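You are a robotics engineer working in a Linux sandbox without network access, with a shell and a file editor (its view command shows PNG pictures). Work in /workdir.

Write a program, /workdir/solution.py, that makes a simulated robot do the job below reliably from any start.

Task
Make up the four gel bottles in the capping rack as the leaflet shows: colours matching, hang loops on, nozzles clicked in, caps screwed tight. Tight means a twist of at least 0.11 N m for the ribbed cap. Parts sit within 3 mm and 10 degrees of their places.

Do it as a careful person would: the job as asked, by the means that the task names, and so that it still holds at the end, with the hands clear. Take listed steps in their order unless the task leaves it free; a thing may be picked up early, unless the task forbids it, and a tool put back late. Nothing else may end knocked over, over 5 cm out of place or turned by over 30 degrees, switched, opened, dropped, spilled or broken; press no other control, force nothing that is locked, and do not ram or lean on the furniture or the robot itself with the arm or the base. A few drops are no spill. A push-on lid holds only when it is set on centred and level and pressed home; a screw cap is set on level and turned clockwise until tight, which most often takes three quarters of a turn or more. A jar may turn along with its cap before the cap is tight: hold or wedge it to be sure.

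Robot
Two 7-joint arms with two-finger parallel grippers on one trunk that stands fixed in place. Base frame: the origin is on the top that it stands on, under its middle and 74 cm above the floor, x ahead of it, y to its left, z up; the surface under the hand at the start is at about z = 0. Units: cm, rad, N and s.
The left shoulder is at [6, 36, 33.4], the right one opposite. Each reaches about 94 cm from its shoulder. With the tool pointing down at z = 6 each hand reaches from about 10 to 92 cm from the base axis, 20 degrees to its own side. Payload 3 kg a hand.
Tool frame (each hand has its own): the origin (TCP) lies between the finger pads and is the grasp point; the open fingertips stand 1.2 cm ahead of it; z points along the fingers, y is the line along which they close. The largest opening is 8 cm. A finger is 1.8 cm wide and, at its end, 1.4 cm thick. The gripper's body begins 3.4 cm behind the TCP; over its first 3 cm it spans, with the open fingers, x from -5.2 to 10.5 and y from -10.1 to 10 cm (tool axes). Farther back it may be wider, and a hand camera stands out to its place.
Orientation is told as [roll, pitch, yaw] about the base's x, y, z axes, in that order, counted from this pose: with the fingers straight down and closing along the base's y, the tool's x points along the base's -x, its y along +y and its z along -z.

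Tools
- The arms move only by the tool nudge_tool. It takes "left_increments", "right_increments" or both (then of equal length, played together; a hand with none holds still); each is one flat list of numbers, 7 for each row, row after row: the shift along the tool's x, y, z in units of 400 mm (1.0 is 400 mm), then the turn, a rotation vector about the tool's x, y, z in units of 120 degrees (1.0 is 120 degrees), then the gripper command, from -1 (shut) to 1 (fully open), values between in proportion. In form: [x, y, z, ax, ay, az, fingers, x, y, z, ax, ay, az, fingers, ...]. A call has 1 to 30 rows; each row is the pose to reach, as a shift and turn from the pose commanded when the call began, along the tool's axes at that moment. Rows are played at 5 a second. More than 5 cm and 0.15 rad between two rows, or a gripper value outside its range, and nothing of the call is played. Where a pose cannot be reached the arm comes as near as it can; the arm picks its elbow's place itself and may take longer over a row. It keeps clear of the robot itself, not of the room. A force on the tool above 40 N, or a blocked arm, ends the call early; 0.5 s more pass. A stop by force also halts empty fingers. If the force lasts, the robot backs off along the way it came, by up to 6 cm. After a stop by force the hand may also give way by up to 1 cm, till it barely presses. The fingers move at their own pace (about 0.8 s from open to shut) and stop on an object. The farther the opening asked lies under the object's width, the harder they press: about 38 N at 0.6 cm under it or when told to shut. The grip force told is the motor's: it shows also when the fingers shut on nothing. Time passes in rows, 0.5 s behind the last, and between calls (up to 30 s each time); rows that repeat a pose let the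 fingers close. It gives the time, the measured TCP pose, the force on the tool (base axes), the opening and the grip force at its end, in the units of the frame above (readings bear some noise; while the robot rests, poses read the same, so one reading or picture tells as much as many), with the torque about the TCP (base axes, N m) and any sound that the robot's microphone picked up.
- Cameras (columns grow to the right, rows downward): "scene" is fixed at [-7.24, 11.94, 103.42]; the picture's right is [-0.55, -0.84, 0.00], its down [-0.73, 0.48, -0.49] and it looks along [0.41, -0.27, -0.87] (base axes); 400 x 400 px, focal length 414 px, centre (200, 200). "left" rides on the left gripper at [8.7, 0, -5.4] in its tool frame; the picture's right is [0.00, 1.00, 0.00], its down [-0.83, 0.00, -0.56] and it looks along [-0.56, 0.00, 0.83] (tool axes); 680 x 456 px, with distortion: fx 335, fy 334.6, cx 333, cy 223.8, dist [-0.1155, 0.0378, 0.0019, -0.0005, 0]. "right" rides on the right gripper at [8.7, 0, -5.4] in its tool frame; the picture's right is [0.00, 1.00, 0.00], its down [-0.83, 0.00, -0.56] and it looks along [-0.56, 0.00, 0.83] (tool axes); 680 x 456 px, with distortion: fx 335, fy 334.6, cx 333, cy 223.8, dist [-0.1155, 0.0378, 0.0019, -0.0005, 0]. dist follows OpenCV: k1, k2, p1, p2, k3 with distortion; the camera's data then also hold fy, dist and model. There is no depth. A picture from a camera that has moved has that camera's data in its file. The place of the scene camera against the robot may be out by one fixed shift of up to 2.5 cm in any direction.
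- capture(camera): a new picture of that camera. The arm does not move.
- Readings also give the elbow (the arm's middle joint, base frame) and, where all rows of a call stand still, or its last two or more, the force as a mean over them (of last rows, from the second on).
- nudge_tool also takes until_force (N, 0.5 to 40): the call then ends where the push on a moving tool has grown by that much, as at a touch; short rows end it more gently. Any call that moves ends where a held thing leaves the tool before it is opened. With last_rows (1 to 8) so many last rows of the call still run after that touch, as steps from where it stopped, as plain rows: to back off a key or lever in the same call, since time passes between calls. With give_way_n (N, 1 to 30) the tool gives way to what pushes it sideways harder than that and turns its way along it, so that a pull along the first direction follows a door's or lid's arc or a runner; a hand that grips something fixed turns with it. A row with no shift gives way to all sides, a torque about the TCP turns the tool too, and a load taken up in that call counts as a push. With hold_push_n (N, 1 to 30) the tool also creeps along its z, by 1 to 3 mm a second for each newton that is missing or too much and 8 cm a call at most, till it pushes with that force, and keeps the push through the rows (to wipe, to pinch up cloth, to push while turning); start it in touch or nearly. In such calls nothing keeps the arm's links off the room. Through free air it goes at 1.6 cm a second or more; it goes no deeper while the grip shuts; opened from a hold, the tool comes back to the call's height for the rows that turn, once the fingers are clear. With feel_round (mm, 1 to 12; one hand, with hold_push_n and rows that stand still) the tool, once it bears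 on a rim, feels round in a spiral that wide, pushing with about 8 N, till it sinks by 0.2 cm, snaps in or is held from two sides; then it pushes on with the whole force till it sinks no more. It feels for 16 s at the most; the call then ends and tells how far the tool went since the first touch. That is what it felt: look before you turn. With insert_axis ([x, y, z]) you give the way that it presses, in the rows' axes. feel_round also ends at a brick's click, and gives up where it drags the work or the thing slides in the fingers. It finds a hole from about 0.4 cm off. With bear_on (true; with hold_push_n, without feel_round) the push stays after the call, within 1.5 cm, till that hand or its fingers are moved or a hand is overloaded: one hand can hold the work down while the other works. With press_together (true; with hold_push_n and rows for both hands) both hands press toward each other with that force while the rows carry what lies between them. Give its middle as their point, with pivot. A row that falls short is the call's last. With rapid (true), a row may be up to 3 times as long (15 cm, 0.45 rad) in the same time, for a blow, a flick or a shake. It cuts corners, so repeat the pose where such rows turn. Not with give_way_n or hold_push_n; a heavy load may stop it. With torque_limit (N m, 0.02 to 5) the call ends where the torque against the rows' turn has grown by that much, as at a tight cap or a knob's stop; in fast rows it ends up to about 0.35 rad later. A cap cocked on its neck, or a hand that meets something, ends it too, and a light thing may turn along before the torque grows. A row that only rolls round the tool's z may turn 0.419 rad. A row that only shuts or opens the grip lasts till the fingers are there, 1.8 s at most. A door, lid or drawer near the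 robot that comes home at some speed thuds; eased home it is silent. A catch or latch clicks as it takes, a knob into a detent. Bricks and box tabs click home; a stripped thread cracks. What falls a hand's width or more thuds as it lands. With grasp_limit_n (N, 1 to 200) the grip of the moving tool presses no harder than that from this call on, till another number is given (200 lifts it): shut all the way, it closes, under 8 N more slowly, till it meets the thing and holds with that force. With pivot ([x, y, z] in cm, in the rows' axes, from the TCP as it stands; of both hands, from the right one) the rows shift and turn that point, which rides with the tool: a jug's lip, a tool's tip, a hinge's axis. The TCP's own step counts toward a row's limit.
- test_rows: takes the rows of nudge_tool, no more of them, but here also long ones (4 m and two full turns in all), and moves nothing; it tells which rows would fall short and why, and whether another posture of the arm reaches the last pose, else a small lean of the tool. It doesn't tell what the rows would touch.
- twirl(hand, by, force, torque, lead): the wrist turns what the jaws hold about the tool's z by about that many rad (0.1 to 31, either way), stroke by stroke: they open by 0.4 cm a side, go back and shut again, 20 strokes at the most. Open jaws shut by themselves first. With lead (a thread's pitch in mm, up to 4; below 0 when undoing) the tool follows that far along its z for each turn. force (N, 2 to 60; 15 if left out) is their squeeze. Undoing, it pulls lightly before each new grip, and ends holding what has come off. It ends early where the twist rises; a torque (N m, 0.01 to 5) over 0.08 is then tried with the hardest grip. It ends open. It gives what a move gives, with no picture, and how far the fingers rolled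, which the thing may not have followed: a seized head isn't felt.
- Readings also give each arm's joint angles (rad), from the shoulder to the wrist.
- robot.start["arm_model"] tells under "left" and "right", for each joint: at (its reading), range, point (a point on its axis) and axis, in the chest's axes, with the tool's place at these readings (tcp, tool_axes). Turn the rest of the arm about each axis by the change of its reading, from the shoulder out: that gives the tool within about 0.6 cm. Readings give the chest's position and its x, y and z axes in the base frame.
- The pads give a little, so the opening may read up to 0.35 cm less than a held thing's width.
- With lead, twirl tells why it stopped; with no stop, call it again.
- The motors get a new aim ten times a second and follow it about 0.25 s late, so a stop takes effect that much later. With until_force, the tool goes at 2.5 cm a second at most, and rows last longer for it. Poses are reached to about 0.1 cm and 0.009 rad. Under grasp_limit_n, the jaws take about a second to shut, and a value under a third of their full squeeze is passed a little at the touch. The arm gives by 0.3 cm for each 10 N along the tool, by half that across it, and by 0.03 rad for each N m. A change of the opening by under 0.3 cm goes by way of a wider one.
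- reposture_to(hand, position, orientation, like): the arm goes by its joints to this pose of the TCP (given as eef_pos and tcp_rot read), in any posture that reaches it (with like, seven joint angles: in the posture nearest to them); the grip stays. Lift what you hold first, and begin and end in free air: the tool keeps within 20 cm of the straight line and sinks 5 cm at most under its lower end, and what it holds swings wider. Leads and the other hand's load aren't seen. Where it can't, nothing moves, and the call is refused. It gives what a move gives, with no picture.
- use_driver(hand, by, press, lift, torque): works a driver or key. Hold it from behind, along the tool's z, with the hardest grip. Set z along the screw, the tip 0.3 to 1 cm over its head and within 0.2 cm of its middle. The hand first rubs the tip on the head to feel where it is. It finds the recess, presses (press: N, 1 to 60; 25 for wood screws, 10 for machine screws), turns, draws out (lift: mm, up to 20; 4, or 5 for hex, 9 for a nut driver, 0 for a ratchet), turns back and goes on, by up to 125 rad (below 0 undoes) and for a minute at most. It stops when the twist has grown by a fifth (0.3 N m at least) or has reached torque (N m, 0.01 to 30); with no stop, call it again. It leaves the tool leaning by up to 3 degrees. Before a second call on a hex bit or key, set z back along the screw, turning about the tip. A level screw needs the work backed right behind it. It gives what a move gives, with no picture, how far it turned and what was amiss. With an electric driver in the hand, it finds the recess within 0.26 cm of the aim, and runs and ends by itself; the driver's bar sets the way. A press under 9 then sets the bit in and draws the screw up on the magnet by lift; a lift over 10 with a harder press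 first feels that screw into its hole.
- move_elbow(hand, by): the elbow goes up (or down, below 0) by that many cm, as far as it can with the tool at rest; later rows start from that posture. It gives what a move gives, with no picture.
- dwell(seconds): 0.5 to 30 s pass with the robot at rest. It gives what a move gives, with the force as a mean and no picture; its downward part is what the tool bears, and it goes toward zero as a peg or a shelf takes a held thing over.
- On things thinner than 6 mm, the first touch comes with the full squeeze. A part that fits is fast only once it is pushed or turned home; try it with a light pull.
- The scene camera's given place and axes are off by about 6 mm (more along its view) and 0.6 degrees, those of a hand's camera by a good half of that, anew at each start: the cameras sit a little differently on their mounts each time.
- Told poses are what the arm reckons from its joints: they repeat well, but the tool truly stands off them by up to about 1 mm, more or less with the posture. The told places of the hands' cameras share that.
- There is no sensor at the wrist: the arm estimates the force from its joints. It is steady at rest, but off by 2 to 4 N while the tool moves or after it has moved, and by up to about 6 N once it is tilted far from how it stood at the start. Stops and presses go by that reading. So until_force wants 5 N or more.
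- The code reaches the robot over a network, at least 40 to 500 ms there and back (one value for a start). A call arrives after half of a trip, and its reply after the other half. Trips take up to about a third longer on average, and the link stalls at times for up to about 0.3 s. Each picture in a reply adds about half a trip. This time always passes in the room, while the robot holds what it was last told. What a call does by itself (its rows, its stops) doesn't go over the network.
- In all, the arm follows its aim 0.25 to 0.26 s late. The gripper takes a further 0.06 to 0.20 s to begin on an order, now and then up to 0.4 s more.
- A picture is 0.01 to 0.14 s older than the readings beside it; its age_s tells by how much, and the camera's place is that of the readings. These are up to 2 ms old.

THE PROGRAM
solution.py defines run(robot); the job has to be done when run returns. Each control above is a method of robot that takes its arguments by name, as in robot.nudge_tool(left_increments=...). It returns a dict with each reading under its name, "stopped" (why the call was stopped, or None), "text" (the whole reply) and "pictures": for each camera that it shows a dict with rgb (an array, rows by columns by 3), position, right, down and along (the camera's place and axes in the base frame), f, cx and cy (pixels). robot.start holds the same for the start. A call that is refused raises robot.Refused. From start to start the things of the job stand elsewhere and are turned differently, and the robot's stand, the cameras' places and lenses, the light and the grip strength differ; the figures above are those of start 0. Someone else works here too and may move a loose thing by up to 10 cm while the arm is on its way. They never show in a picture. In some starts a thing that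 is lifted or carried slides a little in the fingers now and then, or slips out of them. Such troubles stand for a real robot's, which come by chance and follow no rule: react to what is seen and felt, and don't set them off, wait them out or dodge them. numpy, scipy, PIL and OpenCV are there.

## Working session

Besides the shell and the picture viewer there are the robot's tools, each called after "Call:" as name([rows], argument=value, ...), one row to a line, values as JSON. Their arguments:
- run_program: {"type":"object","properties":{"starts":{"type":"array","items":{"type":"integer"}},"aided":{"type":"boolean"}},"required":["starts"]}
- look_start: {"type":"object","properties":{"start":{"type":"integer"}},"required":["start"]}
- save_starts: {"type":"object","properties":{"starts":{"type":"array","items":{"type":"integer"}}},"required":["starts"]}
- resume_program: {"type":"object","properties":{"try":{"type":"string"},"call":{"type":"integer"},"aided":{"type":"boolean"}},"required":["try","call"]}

Start 0 reads:
time: 0.0
left_eef_pos: [55.66, 8.39, 32.32]
left_tcp_rot: [0.004, 0.0, -0.005]
left_force: [0.0, 0.0, 0.0]
left_moment: [0.0, 0.0, 0.0]
left_finger_gap: 8.0
left_gripper_force: 0.0
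left_joint angles: [0.44, 0.07, 0.07, 2.005, -0.009, 1.068, 0.51]
left_elbow: [15.19, 31.0, 64.39]
right_eef_pos: [54.02, -42.73, 35.27]
right_tcp_rot: [0.0, 0.0, 0.0]
right_force: [0.0, 0.0, 0.0]
right_moment: [0.0, 0.0, 0.0]
right_finger_gap: 8.0
right_gripper_force: 0.1
right_joint angles: [-0.145, -0.202, 0.005, 2.243, 0.002, 1.101, -0.14]
right_elbow: [7.69, -36.2, 65.99]
chest position: [-0.01, 0.01, 33.39]
chest axes: [[1.0, 0.0, 0.0], [0.0, 1.0, 0.0], [0.0, 0.0, 1.0]]
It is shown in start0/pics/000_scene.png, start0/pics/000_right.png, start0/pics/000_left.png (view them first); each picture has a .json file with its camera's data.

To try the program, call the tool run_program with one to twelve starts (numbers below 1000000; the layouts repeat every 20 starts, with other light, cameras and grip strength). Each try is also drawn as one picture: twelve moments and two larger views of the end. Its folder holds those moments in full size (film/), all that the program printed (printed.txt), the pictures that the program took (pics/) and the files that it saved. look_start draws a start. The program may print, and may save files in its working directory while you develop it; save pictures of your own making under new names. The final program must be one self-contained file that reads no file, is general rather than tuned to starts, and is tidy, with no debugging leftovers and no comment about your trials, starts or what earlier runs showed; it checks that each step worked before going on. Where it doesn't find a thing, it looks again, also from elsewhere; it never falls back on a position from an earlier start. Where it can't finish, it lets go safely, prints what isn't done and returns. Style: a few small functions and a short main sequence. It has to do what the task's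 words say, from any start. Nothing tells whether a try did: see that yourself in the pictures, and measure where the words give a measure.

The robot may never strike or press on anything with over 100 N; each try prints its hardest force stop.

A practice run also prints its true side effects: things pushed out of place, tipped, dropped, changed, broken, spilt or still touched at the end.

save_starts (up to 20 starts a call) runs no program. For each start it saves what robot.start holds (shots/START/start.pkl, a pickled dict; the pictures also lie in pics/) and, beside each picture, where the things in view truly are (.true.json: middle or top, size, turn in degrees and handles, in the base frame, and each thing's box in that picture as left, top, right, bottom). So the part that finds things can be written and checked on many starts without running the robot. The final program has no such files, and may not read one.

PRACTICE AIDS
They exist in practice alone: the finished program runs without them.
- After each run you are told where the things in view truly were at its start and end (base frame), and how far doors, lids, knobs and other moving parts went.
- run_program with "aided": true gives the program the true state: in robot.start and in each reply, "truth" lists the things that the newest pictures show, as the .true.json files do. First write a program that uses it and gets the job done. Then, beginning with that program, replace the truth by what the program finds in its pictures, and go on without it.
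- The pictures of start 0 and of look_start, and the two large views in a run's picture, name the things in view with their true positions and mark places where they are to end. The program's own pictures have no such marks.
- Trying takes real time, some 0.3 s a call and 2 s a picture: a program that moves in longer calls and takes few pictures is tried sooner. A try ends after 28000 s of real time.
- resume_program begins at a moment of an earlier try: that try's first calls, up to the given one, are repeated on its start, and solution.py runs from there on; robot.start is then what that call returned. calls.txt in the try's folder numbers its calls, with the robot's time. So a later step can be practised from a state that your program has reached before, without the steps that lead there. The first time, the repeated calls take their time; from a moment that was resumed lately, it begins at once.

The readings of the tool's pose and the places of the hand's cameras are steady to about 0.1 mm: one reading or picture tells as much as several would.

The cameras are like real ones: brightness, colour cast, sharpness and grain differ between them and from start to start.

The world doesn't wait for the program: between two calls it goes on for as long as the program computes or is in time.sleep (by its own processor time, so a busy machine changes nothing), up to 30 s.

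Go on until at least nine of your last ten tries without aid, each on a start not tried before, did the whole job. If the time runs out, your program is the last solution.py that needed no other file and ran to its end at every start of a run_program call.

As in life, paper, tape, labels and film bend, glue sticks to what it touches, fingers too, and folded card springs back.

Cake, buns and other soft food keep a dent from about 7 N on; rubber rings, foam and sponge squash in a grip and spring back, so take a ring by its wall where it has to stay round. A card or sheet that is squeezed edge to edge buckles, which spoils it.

```bash
cd /workdir; ls -laR . | head -50; for f in start0/pics/*.json; do echo $f; cat $f; echo; done; nproc; free -g; python3 -c "import cv2, scipy, numpy; print(cv2.__version__, scipy.__version__, numpy.__version__)"
```

```text
.:
total 16
drwxr-xr-x  4 agent agent 4096 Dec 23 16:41 .
drwxr-xr-x 22 root  root  4096 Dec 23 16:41 ..
drwxr-xr-x  2 agent agent 4096 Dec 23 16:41 pics
drwxr-xr-x  3 agent agent 4096 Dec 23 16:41 start0

./pics:
total 8
drwxr-xr-x 2 agent agent 4096 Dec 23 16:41 .
drwxr-xr-x 4 agent agent 4096 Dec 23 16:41 ..

./start0:
total 12
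drwxr-xr-x 3 agent agent 4096 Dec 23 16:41 .
drwxr-xr-x 4 agent agent 4096 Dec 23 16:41 ..
drwxr-xr-x 2 agent agent 4096 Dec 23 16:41 pics

./start0/pics:
total 1032
drwxr-xr-x 2 agent agent   4096 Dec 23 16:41 .
drwxr-xr-x 3 agent agent   4096 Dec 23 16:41 ..
-rw-r--r-- 1 agent agent    268 Jan  1  1970 000_left.json
-rw-r--r-- 1 agent agent 391521 Jan  1  1970 000_left.png
-rw-r--r-- 1 agent agent    270 Jan  1  1970 000_right.json
-rw-r--r-- 1 agent agent 409493 Jan  1  1970 000_right.png
-rw-r--r-- 1 agent agent    195 Jan  1  1970 000_scene.json
-rw-r--r-- 1 agent agent 232678 Jan  1  1970 000_scene.png
start0/pics/000_left.json
{"position": [46.99, 8.43, 37.73], "right": [0.0048, 1.0, 0.0041], "down": [0.8262, -0.0063, 0.5634], "along": [0.5634, 0.0007, -0.8262], "f": 335.0, "cx": 333.0, "cy": 223.8, "fy": 334.6, "dist": [-0.1155, 0.0378, 0.0019, -0.0005, 0], "model": "radial", "age_s": 0.1}
start0/pics/000_right.json
{"position": [45.38, -42.76, 40.6], "right": [0.0005, 1.0, -0.0], "down": [0.8261, -0.0005, 0.5635], "along": [0.5635, -0.0003, -0.8261], "f": 335.0, "cx": 333.0, "cy": 223.8, "fy": 334.6, "dist": [-0.1155, 0.0378, 0.0019, -0.0005, 0], "model": "radial", "age_s": 0.093}
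start0/pics/000_scene.json
{"position": [-7.24, 11.94, 103.42], "right": [-0.55, -0.8351, 0.0], "down": [-0.7282, 0.4796, -0.4897], "along": [0.4089, -0.2693, -0.8719], "f": 414.4, "cx": 200.0, "cy": 200.0, "age_s": 0.103}
2
               total        used        free      shared  buff/cache   available
Mem:               3           0           3           0           0           3
Swap:              0           0           0
4.12.0 1.16.1 2.3.5
```

View /workdir/start0/pics/000_scene.png

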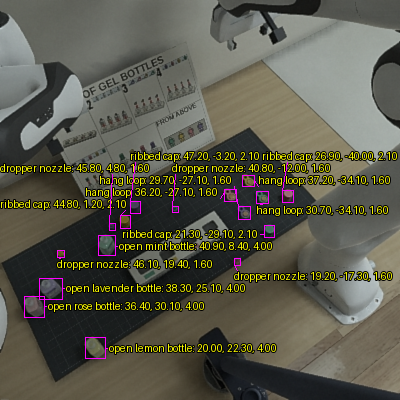

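View /workdir/start0/pics/000_right.png

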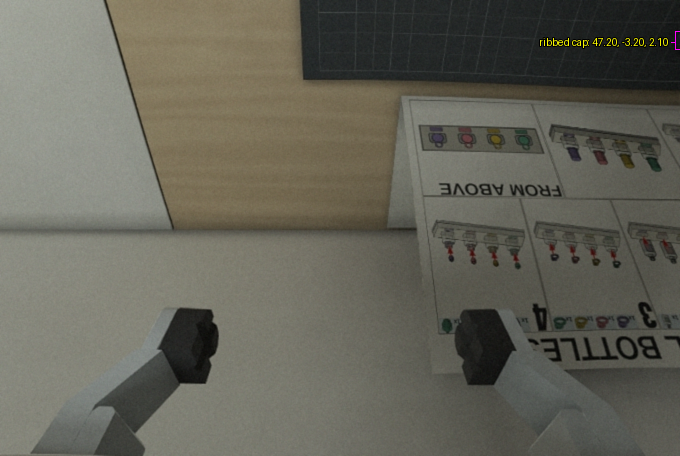

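View /workdir/start0/pics/000_left.png

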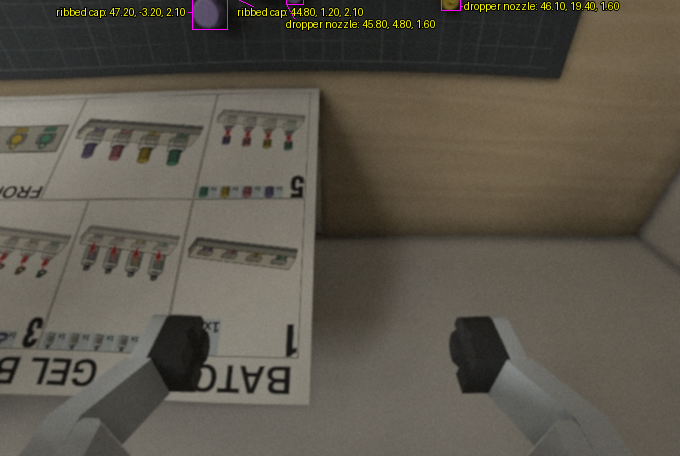

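Call:
save_starts(starts=[0,1,2,3,4,5,6,7,8,9,10,11,12,13,14,15,16,17,18,19])

```text
shots/0: start.pkl, pics/000_scene.true.json, pics/000_right.true.json, pics/000_left.true.json
shots/1: start.pkl, pics/000_scene.true.json, pics/000_right.true.json, pics/000_left.true.json
shots/2: start.pkl, pics/000_scene.true.json, pics/000_right.true.json, pics/000_left.true.json
shots/3: start.pkl, pics/000_scene.true.json, pics/000_right.true.json, pics/000_left.true.json
shots/4: start.pkl, pics/000_scene.true.json, pics/000_right.true.json, pics/000_left.true.json
shots/5: start.pkl, pics/000_scene.true.json, pics/000_right.true.json, pics/000_left.true.json
shots/6: start.pkl, pics/000_scene.true.json, pics/000_right.true.json, pics/000_left.true.json
shots/7: start.pkl, pics/000_scene.true.json, pics/000_right.true.json, pics/000_left.true.json
shots/8: start.pkl, pics/000_scene.true.json, pics/000_right.true.json, pics/000_left.true.json
shots/9: start.pkl, pics/000_scene.true.json, pics/000_right.true.json, pics/000_left.true.json
shots/10: start.pkl, pics/000_scene.true.json, pics/000_right.true.json, pics/000_left.true.json
shots/11: start.pkl, pics/000_scene.true.json, pics/000_right.true.json, pics/000_left.true.json
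shots/12: start.pkl, pics/000_scene.true.json, pics/000_right.true.json, pics/000_left.true.json
shots/13: start.pkl, pics/000_scene.true.json, pics/000_right.true.json, pics/000_left.true.json
shots/14: start.pkl, pics/000_scene.true.json, pics/000_right.true.json, pics/000_left.true.json
shots/15: start.pkl, pics/000_scene.true.json, pics/000_right.true.json, pics/000_left.true.json
shots/16: start.pkl, pics/000_scene.true.json, pics/000_right.true.json, pics/000_left.true.json
shots/17: start.pkl, pics/000_scene.true.json, pics/000_right.true.json, pics/000_left.true.json
shots/18: start.pkl, pics/000_scene.true.json, pics/000_right.true.json, pics/000_left.true.json
shots/19: start.pkl, pics/000_scene.true.json, pics/000_right.true.json, pics/000_left.true.json
```

Call:
look_start(start=1)

```text
time: 0.0
left_eef_pos: [54.34, 15.98, 33.7]
left_tcp_rot: [0.0, 0.0, 0.0]
left_force: [0.0, 0.0, 0.0]
left_moment: [0.0, 0.0, 0.0]
left_finger_gap: 8.0
left_gripper_force: 0.0
left_joint angles: [0.305, -0.075, 0.086, 2.143, 0.007, 1.072, 0.387]
left_elbow: [11.39, 33.59, 65.49]
right_eef_pos: [55.28, -25.5, 33.94]
right_tcp_rot: [0.0, 0.0, 0.0]
right_force: [0.0, 0.0, 0.0]
right_moment: [0.0, 0.0, 0.0]
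right_finger_gap: 8.0
right_gripper_force: 0.0
right_joint angles: [0.108, -0.136, 0.098, 2.206, 0.016, 1.072, 0.197]
right_elbow: [9.79, -34.8, 65.78]
chest position: [-0.01, 0.01, 33.4]
chest axes: [[1.0, 0.0004, 0.0], [-0.0004, 1.0, 0.0], [0.0, 0.0, 1.0]]
pictures: runs/002_start1/pics/000_scene.png, runs/002_start1/pics/000_right.png, runs/002_start1/pics/000_left.png
```

```bash
cd /workdir; ls -R shots/0 runs; cat shots/0/pics/000_scene.true.json; echo; cat shots/0/pics/000_left.true.json; python3 -c "
import pickle
d=pickle.load(open('shots/0/start.pkl','rb'))
for k,v in d.items():
    if k=='pictures':
        for c,p in v.items(): print(c,{a:(b if a!='rgb' else b.shape) for a,b in p.items()})
    else: print(k,repr(v))
"
```

```text
runs:
002_start1

runs/002_start1:
pics

runs/002_start1/pics:
000_left.json
000_left.png
000_right.json
000_right.png
000_scene.json
000_scene.png

shots/0:
pics
start.pkl

shots/0/pics:
000_left.json
000_left.png
000_left.true.json
000_right.json
000_right.png
000_right.true.json
000_scene.json
000_scene.png
000_scene.true.json
{"time_s": 0.0, "things": [{"name": "open mint bottle", "centre": [40.9, 8.4, 4.0], "size": [3.7, 2.7, 6.8], "yaw": -59.0, "tilt": 0, "foot_top_z": [0.6, 7.4], "box": [98, 235, 115, 255]}, {"name": "hang loop", "centre": [30.7, -34.1, 1.6], "size": [4.0, 2.4, 0.4], "yaw": 0.0, "tilt": 0, "foot_top_z": [1.4, 1.8], "box": [256, 191, 268, 203]}, {"name": "open lemon bottle", "centre": [20.0, 22.3, 4.0], "size": [3.7, 2.7, 6.8], "yaw": 7.0, "tilt": 0, "foot_top_z": [0.6, 7.4], "box": [85, 337, 105, 358]}, {"name": "hang loop", "centre": [37.2, -34.1, 1.6], "size": [4.0, 2.4, 0.4], "yaw": 0.0, "tilt": 0, "foot_top_z": [1.4, 1.8], "box": [242, 175, 254, 186]}, {"name": "open rose bottle", "centre": [36.4, 30.1,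 4.0], "size": [3.7, 2.7, 6.8], "yaw": 171.0, "tilt": 0, "foot_top_z": [0.6, 7.4], "box": [24, 296, 44, 317]}, {"name": "hang loop", "centre": [36.2, -27.1, 1.6], "size": [4.0, 2.4, 0.4], "yaw": 0.0, "tilt": 0, "foot_top_z": [1.4, 1.8], "box": [224, 189, 236, 201]}, {"name": "open lavender bottle", "centre": [38.3, 25.1, 4.0], "size": [3.7, 2.7, 6.8], "yaw": 96.0, "tilt": 0, "foot_top_z": [0.6, 7.4], "box": [39, 278, 62, 299]}, {"name": "hang loop", "centre": [29.7, -27.1, 1.6], "size": [4.0, 2.4, 0.4], "yaw": 0.0, "tilt": 0, "foot_top_z": [1.4, 1.8], "box": [238, 206, 250, 219]}, {"name": "dropper nozzle", "centre": [40.8, -12.0, 1.6], "size": [1.5, 1.5, 2.0], "yaw": -146.0, "tilt": 0, "foot_top_z": [0.6, 2.6], "box": [172, 206, 178, 212]}, {"name": "ribbed cap", "centre": [21.3, -29.1, 2.1], "size": [2.4, 2.4, 2.9], "yaw": 98.0, "tilt": 0, "foot_top_z": [0.6, 3.5], "box": [264, 225, 274, 237]}, {"name": "dropper nozzle", "centre": [46.1, 19.4, 1.6], "size": [1.5, 1.5, 2.0], "yaw": -102.0, "tilt": 0, "foot_top_z": [0.6, 2.6], "box": [57, 250, 64, 257]}, {"name": "ribbed cap", "centre": [44.8, 1.2, 2.1], "size": [2.4, 2.4, 2.9], "yaw": -178.0, "tilt": 0, "foot_top_z": [0.6, 3.5], "box": [120, 215, 130, 228]}, {"name": "dropper nozzle", "centre": [19.2, -17.3, 1.6], "size": [1.5, 1.5, 2.0], "yaw": -85.0, "tilt": 0, "foot_top_z": [0.6, 2.6], "box": [234, 258, 240, 265]}, {"name": "ribbed cap", "centre": [26.9, -40.0, 2.1], "size": [2.4, 2.4, 2.9], "yaw": 45.0, "tilt": 0, "foot_top_z": [0.6, 3.5], "box": [282, 190, 293, 202]}, {"name": "dropper nozzle", "centre": [45.8, 4.8, 1.6], "size": [1.5, 1.5, 2.0], "yaw": 60.0, "tilt": 0, "foot_top_z": [0.6, 2.6], "box": [109, 223, 115, 230]}, {"name": "ribbed cap", "centre": [47.2, -3.2, 2.1], "size": [2.4, 2.4, 2.9], "yaw": 69.0, "tilt":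 0, "foot_top_z": [0.6, 3.5], "box": [130, 201, 140, 213]}]}
{"time_s": 0.0, "things": [{"name": "open mint bottle", "centre": [40.9, 8.4, 4.0], "size": [3.7, 2.7, 6.8], "yaw": -59.0, "tilt": 0, "foot_top_z": [0.6, 7.4]}, {"name": "hang loop", "centre": [30.7, -34.1, 1.6], "size": [4.0, 2.4, 0.4], "yaw": 0.0, "tilt": 0, "foot_top_z": [1.4, 1.8]}, {"name": "open lemon bottle", "centre": [20.0, 22.3, 4.0], "size": [3.7, 2.7, 6.8], "yaw": 7.0, "tilt": 0, "foot_top_z": [0.6, 7.4]}, {"name": "hang loop", "centre": [37.2, -34.1, 1.6], "size": [4.0, 2.4, 0.4], "yaw": 0.0, "tilt": 0, "foot_top_z": [1.4, 1.8]}, {"name": "open rose bottle", "centre": [36.4, 30.1, 4.0], "size": [3.7, 2.7, 6.8], "yaw": 171.0, "tilt": 0, "foot_top_z": [0.6, 7.4]}, {"name": "hang loop", "centre": [36.2, -27.1, 1.6], "size": [4.0, 2.4, 0.4], "yaw": 0.0, "tilt": 0, "foot_top_z": [1.4, 1.8]}, {"name": "open lavender bottle", "centre": [38.3, 25.1, 4.0], "size": [3.7, 2.7, 6.8], "yaw": 96.0, "tilt": 0, "foot_top_z": [0.6, 7.4]}, {"name": "hang loop", "centre": [29.7, -27.1, 1.6], "size": [4.0, 2.4, 0.4], "yaw": 0.0, "tilt": 0, "foot_top_z": [1.4, 1.8]}, {"name": "dropper nozzle", "centre": [40.8, -12.0, 1.6], "size": [1.5, 1.5, 2.0], "yaw": -146.0, "tilt": 0, "foot_top_z": [0.6, 2.6]}, {"name": "ribbed cap", "centre": [21.3, -29.1, 2.1], "size": [2.4, 2.4, 2.9], "yaw": 98.0, "tilt": 0, "foot_top_z": [0.6, 3.5]}, {"name": "dropper nozzle", "centre": [46.1, 19.4, 1.6], "size": [1.5, 1.5, 2.0], "yaw": -102.0, "tilt": 0, "foot_top_z": [0.6, 2.6], "box": [441, -9, 460, 10]}, {"name": "ribbed cap", "centre": [44.8, 1.2, 2.1], "size": [2.4, 2.4, 2.9], "yaw": -178.0, "tilt": 0, "foot_top_z": [0.6, 3.5], "box": [237, -17, 270, -1]}, {"name": "dropper nozzle", "centre": [19.2, -17.3, 1.6], "size": [1.5, 1.5, 2.0],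 "yaw": -85.0, "tilt": 0, "foot_top_z": [0.6, 2.6]}, {"name": "ribbed cap", "centre": [26.9, -40.0, 2.1], "size": [2.4, 2.4, 2.9], "yaw": 45.0, "tilt": 0, "foot_top_z": [0.6, 3.5]}, {"name": "dropper nozzle", "centre": [45.8, 4.8, 1.6], "size": [1.5, 1.5, 2.0], "yaw": 60.0, "tilt": 0, "foot_top_z": [0.6, 2.6], "box": [286, -15, 303, 4]}, {"name": "ribbed cap", "centre": [47.2, -3.2, 2.1], "size": [2.4, 2.4, 2.9], "yaw": 69.0, "tilt": 0, "foot_top_z": [0.6, 3.5], "box": [192, -3, 227, 29]}]}stopped None
text 'time: 0.0\nleft_eef_pos: [55.66, 8.39, 32.32]\nleft_tcp_rot: [0.004, 0.0, -0.005]\nleft_force: [0.0, 0.0, 0.0]\nleft_moment: [0.0, 0.0, 0.0]\nleft_finger_gap: 8.0\nleft_gripper_force: 0.0\nleft_joint angles: [0.44, 0.07, 0.07, 2.005, -0.009, 1.068, 0.51]\nleft_elbow: [15.19, 31.0, 64.39]\nright_eef_pos: [54.02, -42.73, 35.27]\nright_tcp_rot: [0.0, 0.0, 0.0]\nright_force: [0.0, 0.0, 0.0]\nright_moment: [0.0, 0.0, 0.0]\nright_finger_gap: 8.0\nright_gripper_force: 0.1\nright_joint angles: [-0.145, -0.202, 0.005, 2.243, 0.002, 1.101, -0.14]\nright_elbow: [7.69, -36.2, 65.99]\nchest position: [-0.01, 0.01, 33.39]\nchest axes: [[1.0, 0.0, 0.0], [0.0, 1.0, 0.0], [0.0, 0.0, 1.0]]'
time 0.0
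left_eef_pos [55.66, 8.39, 32.32]
left_tcp_rot [0.004, 0.0, -0.005]
left_force [0.0, 0.0, 0.0]
left_moment [0.0, 0.0, 0.0]
left_finger_gap 8.0
left_gripper_force 0.0
left_joint angles [0.44, 0.07, 0.07, 2.005, -0.009, 1.068, 0.51]
left_elbow [15.19, 31.0, 64.39]
right_eef_pos [54.02, -42.73, 35.27]
right_tcp_rot [0.0, 0.0, 0.0]
right_force [0.0, 0.0, 0.0]
right_moment [0.0, 0.0, 0.0]
right_finger_gap 8.0
right_gripper_force 0.1
right_joint angles [-0.145, -0.202, 0.005, 2.243, 0.002, 1.101, -0.14]
right_elbow [7.69, -36.2, 65.99]
chest position [-0.01, 0.01, 33.39]
chest axes [[1.0, 0.0, 0.0], [0.0, 1.0, 0.0], [0.0, 0.0, 1.0]]
scene {'position': array([ -7.24,  11.94, 103.42]), 'right': array([-0.55  , -0.8351,  0.    ]), 'down': array([-0.7282,  0.4796, -0.4897]), 'along': array([ 0.4089, -0.2693, -0.8719]), 'f': 414.4, 'cx': 200.0, 'cy': 200.0, 'age_s': 0.103, 'rgb': (400, 400, 3)}
right {'position': array([ 45.38, -42.76,  40.6 ]), 'right': array([ 5.e-04,  1.e+00, -0.e+00]), 'down': array([ 8.261e-01, -5.000e-04,  5.635e-01]), 'along': array([ 5.635e-01, -3.000e-04, -8.261e-01]), 'f': 335.0, 'cx': 333.0, 'cy': 223.8, 'fy': 334.6, 'dist': array([-0.1155,  0.0378,  0.0019, -0.0005,  0.    ]), 'model': 'radial', 'age_s': 0.093, 'rgb': (456, 680, 3)}
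left {'position': array([46.99,  8.43, 37.73]), 'right': array([0.0048, 1.    , 0.0041]), 'down': array([ 0.8262, -0.0063,  0.5634]), 'along': array([ 5.634e-01,  7.000e-04, -8.262e-01]), 'f': 335.0, 'cx': 333.0, 'cy': 223.8, 'fy': 334.6, 'dist': array([-0.1155,  0.0378,  0.0019, -0.0005,  0.    ]), 'model': 'radial', 'age_s': 0.1, 'rgb': (456, 680, 3)}
arm_model {'left': {'at': [0.44052, 0.06981, 0.06929, 2.00538, -0.0096, 1.06832, 0.50964], 'range': [[-2.86234, 2.86234], [-1.72788, 1.72788], [-2.86234, 2.86234], [0.10472, 3.03687], [-2.86234, 2.86234], [-0.57596, 3.12414], [-3.64774, 2.07694]], 'point': [[6.0, 36.0, 0.0], [6.0, 36.0, 0.0], [7.99, 35.06, 31.53], [15.18, 31.04, 30.95], [47.98, 12.65, 19.63], [47.98, 12.65, 19.63], [55.65, 8.36, 8.92]], 'axis': [[0.0, 0.0, -1.0], [0.4264, 0.9045, 0.0], [-0.063, 0.0297, -0.9976], [0.4878, 0.8729, -0.0048], [-0.7632, 0.4292, 0.483], [0.4918, 0.8707, 0.0036], [-0.0004, -0.0039, 1.0]], 'slides': [False, False, False, False, False, False, False], 'tcp': [55.65, 8.4, -1.08], 'tool_axes': [[-1.0, 0.0045, -0.0004], [0.0045, 1.0, 0.0039], [0.0004, 0.0039, -1.0]]}, 'right': {'at': [-0.14539, -0.20263, 0.00559, 2.24345, 0.0014, 1.10043, -0.14032], 'range': [[-2.86234, 2.86234], [-1.72788, 1.72788], [-2.86234, 2.86234], [0.10472, 3.03687], [-2.86234, 2.86234], [-0.57596, 3.12414], [-3.64774, 2.07694]], 'point': [[6.0, -36.0, 0.0], [6.0, -36.0, 0.0], [-0.29, -35.08, 30.96], [7.71, -36.2, 32.62], [45.31, -41.51, 22.58], [45.31, -41.51, 22.58], [54.03, -42.75, 11.88]], 'axis': [[0.0, 0.0, 1.0], [0.1449, 0.9894, 0.0], [-0.199, 0.0291, 0.9796], [0.1396, 0.9902, -0.0011], [0.8827, -0.1249, -0.453], [0.1401, 0.9901, 0.0001], [0.0002, 0.0, -1.0]], 'slides': [False, False, False, False, False, False, False], 'tcp': [54.03, -42.75, 1.88], 'tool_axes':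 [[-1.0, 0.0002, -0.0002], [0.0002, 1.0, 0.0], [0.0002, 0.0, -1.0]]}}
```

View /workdir/runs/002_start1/pics/000_scene.png

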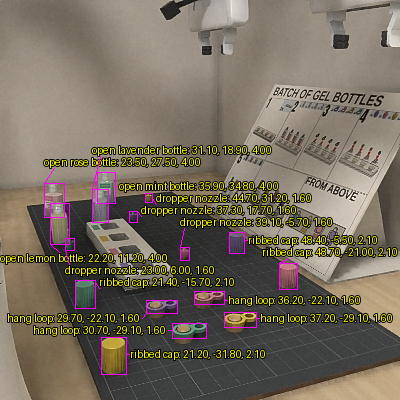

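```bash
cd /workdir; mkdir -p tmp; python3 -c "
import pickle,cv2,numpy as np
ims=[]
for s in range(20):
    d=pickle.load(open(f'shots/{s}/start.pkl','rb'))
    p=d['pictures']['scene']
    print(s,p['position'],p['along'],p['f'],p['rgb'].shape, d['left_eef_pos'],d['right_eef_pos'], d['chest position'], d['pictures']['left']['f'],d['pictures']['left']['dist'], d['pictures']['left']['rgb'].shape)
    im=cv2.resize(p['rgb'][:,:,::-1].copy(),(400,400))
    cv2.putText(im,str(s),(5,20),0,0.7,(0,255,255),2)
    ims.append(im)
for k in range(2):
    cv2.imwrite(f'tmp/m{k}.png',np.vstack([np.hstack(ims[k*12+i*4:k*12+i*4+4]) for i in range(3 if k==0 else 2)]))
"
```

```text
0 [ -7.24  11.94 103.42] [ 0.4089 -0.2693 -0.8719] 414.4 (400, 400, 3) [55.66, 8.39, 32.32] [54.02, -42.73, 35.27] [-0.01, 0.01, 33.39] 335.0 [-0.1155  0.0378  0.0019 -0.0005  0.    ] (456, 680, 3)
1 [  9.85 -80.4   32.7 ] [ 0.3806  0.8899 -0.2513] 525.7 (400, 400, 3) [54.34, 15.98, 33.7] [55.28, -25.5, 33.94] [-0.01, 0.01, 33.4] 335.0 [-0.1155  0.0378  0.0019 -0.0005  0.    ] (456, 680, 3)
2 [-5.93 -6.19 95.64] [ 0.3539  0.0551 -0.9336] 359.8 (400, 400, 3) [49.32, 26.45, 25.49] [59.24, -16.82, 34.62] [0.0, -0.01, 33.41] 335.0 [-0.1155  0.0378  0.0019 -0.0005  0.    ] (456, 680, 3)
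3 [ 5.06 15.56 96.57] [ 0.3452 -0.2022 -0.9165] 412.3 (400, 400, 3) [59.6, 22.16, 29.57] [49.5, -23.14, 32.88] [-0.0, -0.01, 33.39] 335.0 [-0.1155  0.0378  0.0019 -0.0005  0.    ] (456, 680, 3)
4 [ -2.45 -92.49  33.19] [ 0.3503  0.9117 -0.2146] 396.0 (400, 400, 3) [48.53, 0.45, 35.84] [42.15, -45.51, 34.63] [0.01, 0.01, 33.4] 335.0 [-0.1155  0.0378  0.0019 -0.0005  0.    ] (456, 680, 3)
5 [-2.78 -2.91 95.53] [ 0.3925  0.002  -0.9198] 393.2 (400, 400, 3) [49.75, 32.3, 27.94] [60.08, -19.88, 33.42] [-0.01, -0.02, 33.39] 335.0 [-0.1155  0.0378  0.0019 -0.0005  0.    ] (456, 680, 3)
6 [  7.4  -75.34  49.56] [ 0.4374  0.7893 -0.431 ] 479.8 (400, 400, 3) [54.67, 31.91, 35.75] [65.38, -22.65, 34.41] [-0.01, 0.01, 33.39] 335.0 [-0.1155  0.0378  0.0019 -0.0005  0.    ] (456, 680, 3)
7 [ 15.93 -76.57  38.97] [ 0.2777  0.8972 -0.3433] 494.2 (400, 400, 3) [45.87, 31.33, 33.19] [58.09, -10.23, 31.37] [-0.01, 0.02, 33.4] 335.0 [-0.1155  0.0378  0.0019 -0.0005  0.    ] (456, 680, 3)
8 [ 1.38 -6.94 96.38] [ 0.3352  0.0253 -0.9418] 397.2 (400, 400, 3) [53.69, 5.49, 29.68] [53.5, -37.08, 27.28] [-0.01, -0.0, 33.39] 335.0 [-0.1155  0.0378  0.0019 -0.0005  0.    ] (456, 680, 3)
9 [  8.61 -93.73  43.25] [ 0.3713  0.8661 -0.3347] 488.0 (400, 400, 3) [55.28, 8.63, 26.49] [53.93, -43.01, 35.65] [0.0, -0.01, 33.4] 335.0 [-0.1155  0.0378  0.0019 -0.0005  0.    ] (456, 680, 3)
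10 [ 1.28  7.06 94.17] [ 0.3646 -0.0745 -0.9282] 443.7 (400, 400, 3) [48.19, 22.59, 35.3] [54.33, -24.19, 27.19] [0.01, 0.01, 33.39] 335.0 [-0.1155  0.0378  0.0019 -0.0005  0.    ] (456, 680, 3)
11 [  4.98  15.58 105.69] [ 0.1607 -0.0895 -0.9829] 393.0 (400, 400, 3) [62.6, 28.45, 31.96] [63.56, -26.29, 28.68] [-0.01, 0.01, 33.4] 335.0 [-0.1155  0.0378  0.0019 -0.0005  0.    ] (456, 680, 3)
12 [  4.79 -71.36  68.27] [ 0.1746  0.7766 -0.6053] 421.9 (400, 400, 3) [57.86, 31.85, 28.53] [47.6, -9.49, 25.87] [0.0, -0.01, 33.4] 335.0 [-0.1155  0.0378  0.0019 -0.0005  0.    ] (456, 680, 3)
13 [  3.89 -11.1  105.09] [ 0.2482  0.0495 -0.9675] 456.5 (400, 400, 3) [52.93, 9.0, 33.16] [48.99, -45.85, 27.55] [0.0, -0.01, 33.4] 335.0 [-0.1155  0.0378  0.0019 -0.0005  0.    ] (456, 680, 3)
14 [  5.68 -61.67  60.  ] [ 0.4735  0.6672 -0.575 ] 460.0 (400, 400, 3) [62.96, 28.21, 30.69] [56.51, -28.29, 28.94] [0.0, 0.02, 33.4] 335.0 [-0.1155  0.0378  0.0019 -0.0005  0.    ] (456, 680, 3)
15 [14.84 10.65 98.46] [ 0.1404  0.0035 -0.9901] 412.4 (400, 400, 3) [54.77, 38.88, 27.34] [56.38, -5.11, 30.27] [-0.0, -0.0, 33.41] 335.0 [-0.1155  0.0378  0.0019 -0.0005  0.    ] (456, 680, 3)
16 [-7.92 -1.26 86.96] [ 0.4914 -0.0768 -0.8675] 206.6 (400, 400, 3) [56.8, 21.42, 28.88] [46.49, -28.41, 26.24] [-0.01, -0.0, 33.4] 335.0 [-0.1155  0.0378  0.0019 -0.0005  0.    ] (456, 680, 3)
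17 [ 4.41 -9.55 98.16] [ 0.2948  0.1111 -0.9491] 480.4 (400, 400, 3) [56.25, 23.86, 32.51] [62.66, -27.79, 26.31] [0.0, -0.01, 33.41] 335.0 [-0.1155  0.0378  0.0019 -0.0005  0.    ] (456, 680, 3)
18 [ 9.42  7.38 98.8 ] [ 0.1918 -0.0808 -0.9781] 413.4 (400, 400, 3) [58.66, 33.27, 33.63] [62.57, -8.07, 27.41] [-0.01, -0.0, 33.4] 335.0 [-0.1155  0.0378  0.0019 -0.0005  0.    ] (456, 680, 3)
19 [  6.27  -4.32 100.69] [ 0.223   0.0865 -0.971 ] 384.8 (400, 400, 3) [56.43, 32.69, 28.1] [56.47, -12.8, 33.18] [0.0, 0.01, 33.41] 335.0 [-0.1155  0.0378  0.0019 -0.0005  0.    ] (456, 680, 3)
```

View /workdir/tmp/m0.png

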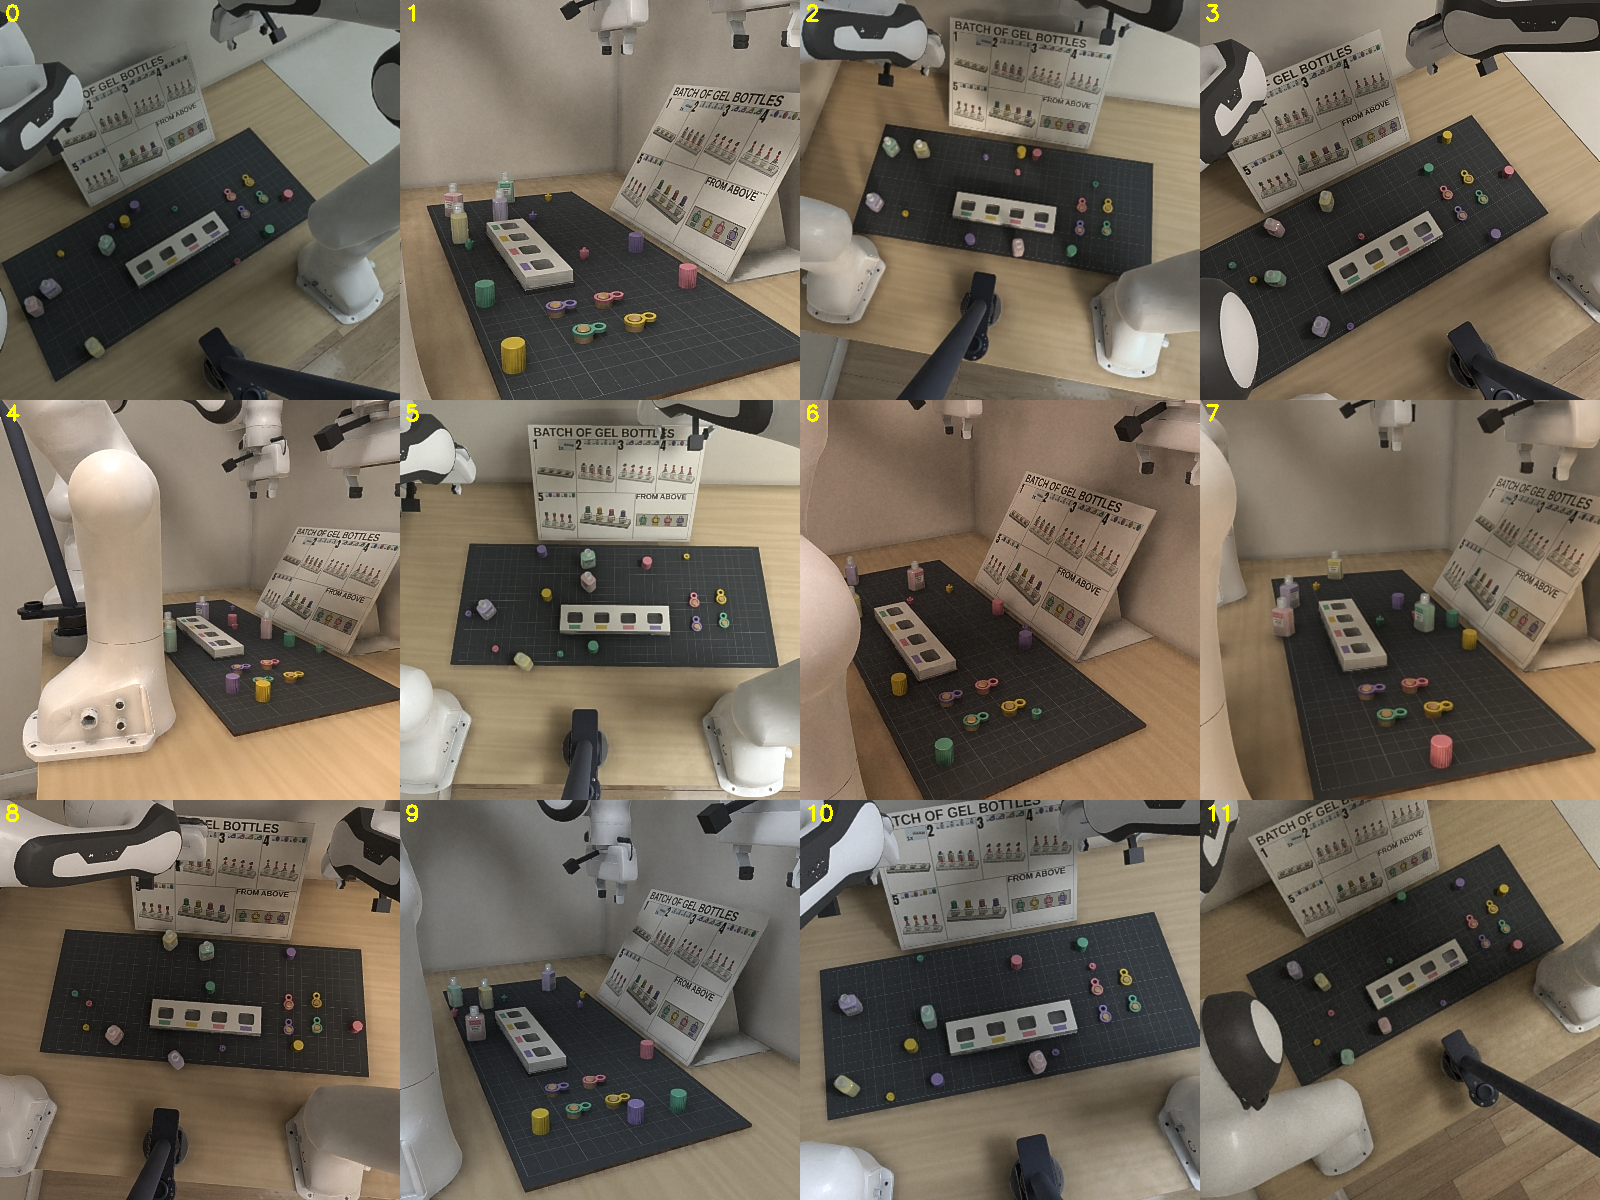

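View /workdir/tmp/m1.png

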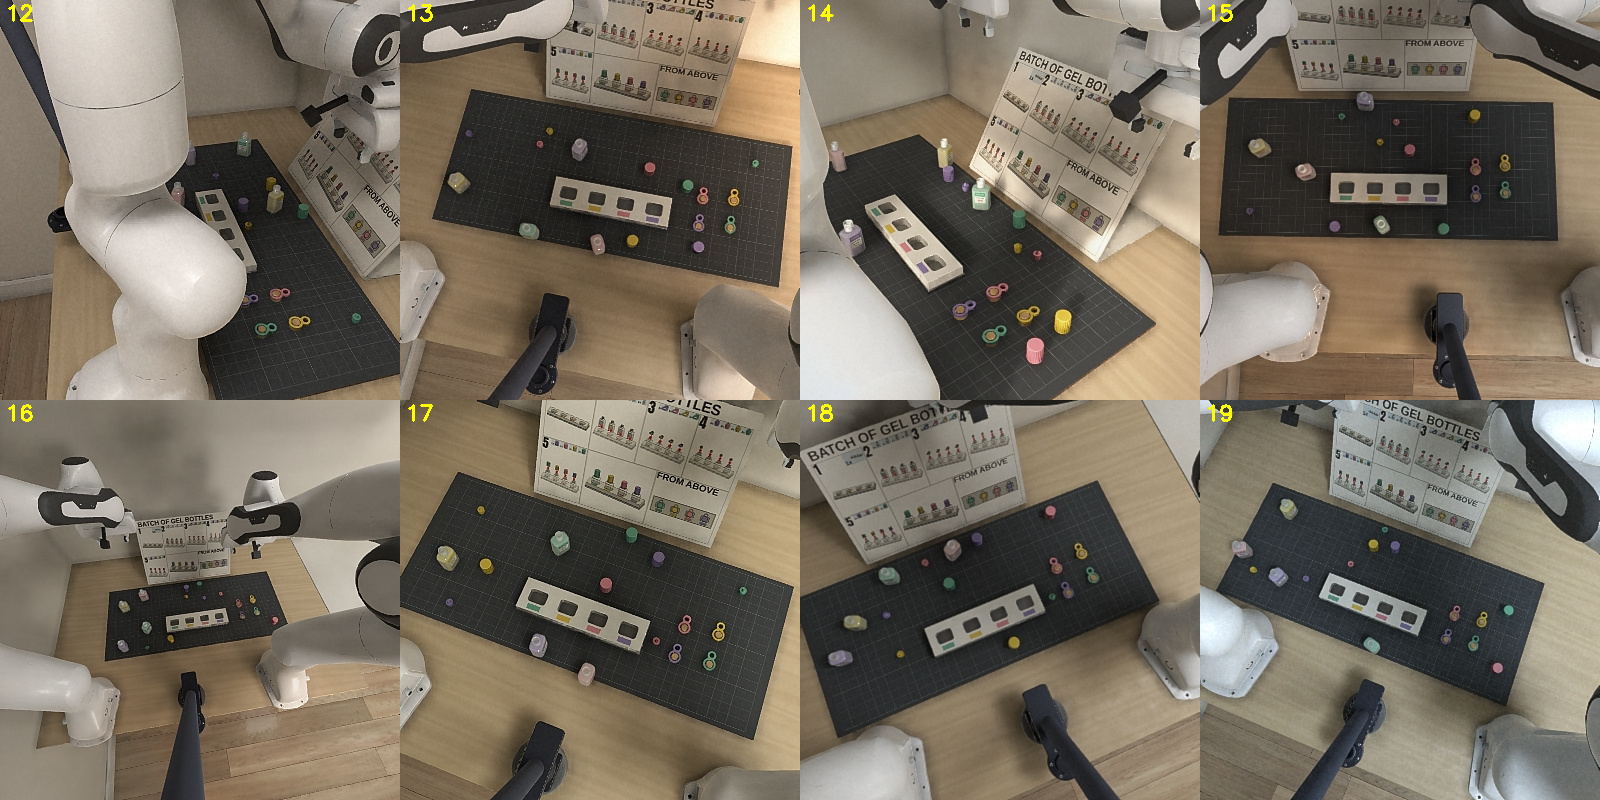

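```bash
cd /workdir; python3 -c "
import json,numpy as np
from collections import defaultdict
A=defaultdict(list)
import matplotlib
" ; python3 -c "
import json,numpy as np
from collections import defaultdict
A=defaultdict(list)
for s in range(20):
    T={}
    for c in ['scene','left','right']:
        for t in json.load(open(f'shots/{s}/pics/000_{c}.true.json'))['things']:
            T[(t['name'],tuple(t['centre']))]=t
    L=list(T.values())
    P=np.array([t['centre'][:2] for t in L])
    D=np.linalg.norm(P[:,None]-P[None],axis=2)+np.eye(len(P))*99
    print(s,len(L),'mind',D.min().round(1),[ (t['centre'][:2],t['yaw']) for t in L if t['name']=='hang loop'])
    for t in L: A[t['name']].append(t['centre']+[t['yaw'],t['tilt']]+t['size'])
for k,v in A.items():
    v=np.array(v); print(k,len(v),v.min(0),v.max(0))
"; pip list 2>/dev/null
```

```text
0 16 mind 3.7 [([30.7, -34.1], 0.0), ([37.2, -34.1], 0.0), ([36.2, -27.1], 0.0), ([29.7, -27.1], 0.0)]
1 16 mind 5.3 [([30.7, -29.1], 0.0), ([37.2, -29.1], 0.0), ([36.2, -22.1], 0.0), ([29.7, -22.1], 0.0)]
2 16 mind 4.5 [([25.7, -29.1], 0.0), ([32.2, -29.1], 0.0), ([31.2, -22.1], 0.0), ([24.7, -22.1], 0.0)]
3 16 mind 5.3 [([30.7, -24.1], 0.0), ([37.2, -24.1], 0.0), ([36.2, -17.1], 0.0), ([29.7, -17.1], 0.0)]
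4 16 mind 4.4 [([30.7, -34.1], 0.0), ([37.2, -34.1], 0.0), ([36.2, -27.1], 0.0), ([29.7, -27.1], 0.0)]
5 16 mind 4.8 [([30.7, -34.1], 0.0), ([37.2, -34.1], 0.0), ([36.2, -27.1], 0.0), ([29.7, -27.1], 0.0)]
6 16 mind 3.9 [([30.7, -24.1], 0.0), ([37.2, -24.1], 0.0), ([36.2, -17.1], 0.0), ([29.7, -17.1], 0.0)]
7 16 mind 5.1 [([30.7, -24.1], 0.0), ([37.2, -24.1], 0.0), ([36.2, -17.1], 0.0), ([29.7, -17.1], 0.0)]
8 16 mind 4.8 [([30.7, -34.1], 0.0), ([37.2, -34.1], 0.0), ([36.2, -27.1], 0.0), ([29.7, -27.1], 0.0)]
9 16 mind 4.8 [([30.7, -34.1], 0.0), ([37.2, -34.1], 0.0), ([36.2, -27.1], 0.0), ([29.7, -27.1], 0.0)]
10 16 mind 4.7 [([30.7, -29.1], 0.0), ([37.2, -29.1], 0.0), ([36.2, -22.1], 0.0), ([29.7, -22.1], 0.0)]
11 15 mind 5.5 [([25.7, -29.1], 0.0), ([32.2, -29.1], 0.0), ([31.2, -22.1], 0.0), ([24.7, -22.1], 0.0)]
12 16 mind 0.7 [([25.7, -29.1], 0.0), ([32.2, -29.1], 0.0), ([31.2, -22.1], 0.0), ([24.7, -22.1], 0.0)]
13 16 mind 4.1 [([30.7, -34.1], 0.0), ([37.2, -34.1], 0.0), ([36.2, -27.1], 0.0), ([29.7, -27.1], 0.0)]
14 16 mind 4.0 [([30.7, -24.1], 0.0), ([37.2, -24.1], 0.0), ([36.2, -17.1], 0.0), ([29.7, -17.1], 0.0)]
15 16 mind 6.3 [([30.7, -14.1], 0.0), ([37.2, -14.1], 0.0), ([36.2, -7.1], 0.0), ([29.7, -7.1], 0.0)]
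16 16 mind 4.4 [([37.2, -34.1], 0.0), ([36.2, -27.1], 0.0)]
17 16 mind 4.6 [([30.7, -24.1], 0.0), ([37.2, -24.1], 0.0), ([36.2, -17.1], 0.0), ([29.7, -17.1], 0.0)]
18 16 mind 3.9 [([25.7, -24.1], 0.0), ([32.2, -24.1], 0.0), ([31.2, -17.1], 0.0), ([24.7, -17.1], 0.0)]
19 16 mind 5.6 [([25.7, -19.1], 0.0), ([32.2, -19.1], 0.0), ([31.2, -12.1], 0.0), ([24.7, -12.1], 0.0)]
open mint bottle 19 [  15.    -9.8    4.  -122.     0.     3.7    2.7    6.8] [ 48.   34.8   4.  151.    0.    3.7   2.7   6.8]
hang loop 78 [ 24.7 -34.1   1.6   0.    0.    4.    2.4   0.4] [37.2 -7.1  1.6  0.   0.   4.   2.4  0.4]
open lemon bottle 20 [  19.1   -2.3    4.  -172.     0.     3.7    2.7    6.8] [ 50.6  44.    4.  174.    0.    3.7   2.7   6.8]
open rose bottle 20 [  16.2   -9.7    4.  -165.     0.     3.7    2.7    6.8] [ 48.4  45.8   4.  171.    0.    3.7   2.7   6.8]
open lavender bottle 20 [  19.    -0.4    4.  -168.     0.     3.7    2.7    6.8] [ 51.3  38.9   4.  140.    0.    3.7   2.7   6.8]
dropper nozzle 70 [  15.4  -38.     1.6 -176.     0.     1.5    1.5    2. ] [ 51.8  45.9   1.6 177.    0.    1.5   1.5   2. ]
ribbed cap 79 [  16.6  -43.4    2.1 -178.     0.     2.4    2.4    2.9] [ 51.2  26.5   2.1 170.    0.    2.4   2.4   2.9]
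bottling leaflet 8 [ 58.9  -6.6  13.3 -91.    0.   42.   19.3  26.5] [ 64.7   5.   13.3 -89.    0.   42.   19.3  26.5]
black work mat 3 [ 30.9  -6.6   1.  -90.    0.   80.   34.    2. ] [ 35.9  -1.6   1.  -90.    0.   80.   34.    2. ]
capping rack 2 [ 25.4  -6.6   1.9 -90.    0.   27.4   7.2   2.6] [ 30.4  -1.6   1.9 -90.    0.   27.4   7.2   2.6]Traceback (most recent call last):
  File "<string>", line 5, in <module>
    import matplotlib
ModuleNotFoundError: No module named 'matplotlib'
```

```bash
cd /workdir; cat > devlib.py <<'EOF'
import numpy as np, cv2, pickle, os, time
from scipy.spatial.transform import Rotation as Rot
R0=np.diag([-1.,1,-1])
def rpy(r): return Rot.from_euler('xyz',r).as_matrix()@R0
def ori(yaw=0,pitch=0,roll=0): return rpy([roll,pitch,yaw])
class Bot:
    def __init__(s,robot):
        s.r=robot; s.last=robot.start; s.cmd={}; s.g={'left':1.,'right':1.}; s.n=0
        for h in s.g: s.cmd[h]=s.pose(h)
    def pose(s,h): return np.array(s.last[h+'_eef_pos'],float), rpy(s.last[h+'_tcp_rot'])
    def rows(s,h,poses,**kw):
        p0,Q0=s.cmd[h]; out=[]
        for p,Q,g in poses:
            out+=list(Q0.T@(p-p0)/40)+list(Rot.from_matrix(Q0.T@Q).as_rotvec()/np.radians(120))+[g]
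        s.last=s.r.nudge_tool(**{h+'_increments':[float(v) for v in out]},**kw)
        s.g[h]=poses[-1][2]
        if s.last['stopped'] or kw: s.cmd[h]=s.pose(h)
        else: s.cmd[h]=(np.array(poses[-1][0],float),poses[-1][1])
        return s.last
    def move(s,h,p=None,Q=None,g=None,step=4.0,hold=0,astep=0.14,**kw):
        p0,Q0=s.cmd[h]
        p=p0 if p is None else np.array(p,float); Q=Q0 if Q is None else Q; g=s.g[h] if g is None else g
        rv=Rot.from_matrix(Q0.T@Q).as_rotvec()
        n=int(max(1,np.ceil(np.linalg.norm(p-p0)/step),np.ceil(np.linalg.norm(rv)/astep)))
        P=[(p0+(p-p0)*k/n,Q0@Rot.from_rotvec(rv*k/n).as_matrix(),g) for k in range(1,n+1)]+[(p,Q,g)]*hold
        while P:
            r=s.rows(h,P[:30],**kw); P=P[30:]
            if r['stopped']: break
        return r
    def show(s,h,tag=''):
        l=s.last
        print(tag,'t',l['time'],l[h+'_eef_pos'],l[h+'_tcp_rot'],'F',l[h+'_force'],'M',l[h+'_moment'],'gap',l[h+'_finger_gap'],l[h+'_gripper_force'],'stop',l['stopped'])
    def snap(s,h,name):
        r=s.r.capture(camera=h); p=r['pictures'][h]
        pickle.dump(r,open(name+'.pkl','wb'))
        cv2.imwrite(name+'.png',p['rgb'][:,:,::-1])
        return p
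    def campose(s,cam,Q):
        return np.array(cam,float)-Q@np.array([8.7,0,-5.4])
EOF
cat > solution.py <<'EOF'
import sys,os
sys.path.insert(0,'/workdir')
from devlib import *
def run(robot):
    print(os.getcwd(), dir(robot))
    b=Bot(robot)
    t=time.time()
    r=b.move('left',[40,30,35],ori())
    print(r['text'],r.keys(),r['pictures'].keys(),time.time()-t)
    Q=ori(0,-0.45)
    for i,(y,x,z) in enumerate([(-21,46,30),(-12,46,30),(-21,42,22),(-10,42,22)]):
        b.move('right',b.campose([x,y,z],Q),Q); b.show('right'); b.snap('right',f'leafR{i}')
    b.move('right',[40,-40,35],ori())
    for i,(y,x,z) in enumerate([(8,46,30),(-3,46,30),(6,42,22),(-3,42,22)]):
        b.move('left',b.campose([x,y,z],Q),Q); b.show('left'); b.snap('left',f'leafL{i}')
    Q=ori(0,0.59)
    b.move('left',b.campose([32,20,40],Q),Q); b.show('left'); b.snap('left','topL')
    b.move('left',b.campose([30,-6,22],Q),Q); b.show('left'); b.snap('left','rackL')
    b.move('left',[35,30,35],ori())
    b.move('right',b.campose([32,-25,40],Q),Q); b.show('right'); b.snap('right','topR')
    b.move('right',b.campose([33,-30,16],Q),Q); b.show('right'); b.snap('right','loopsR')
    b.move('right',[33,-30,8],ori()); b.show('right'); b.snap('right','loopsR2')
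    b.move('right',[33,-30,30],ori())
    print(time.time()-t)
EOF
```

```text
(no output)
```

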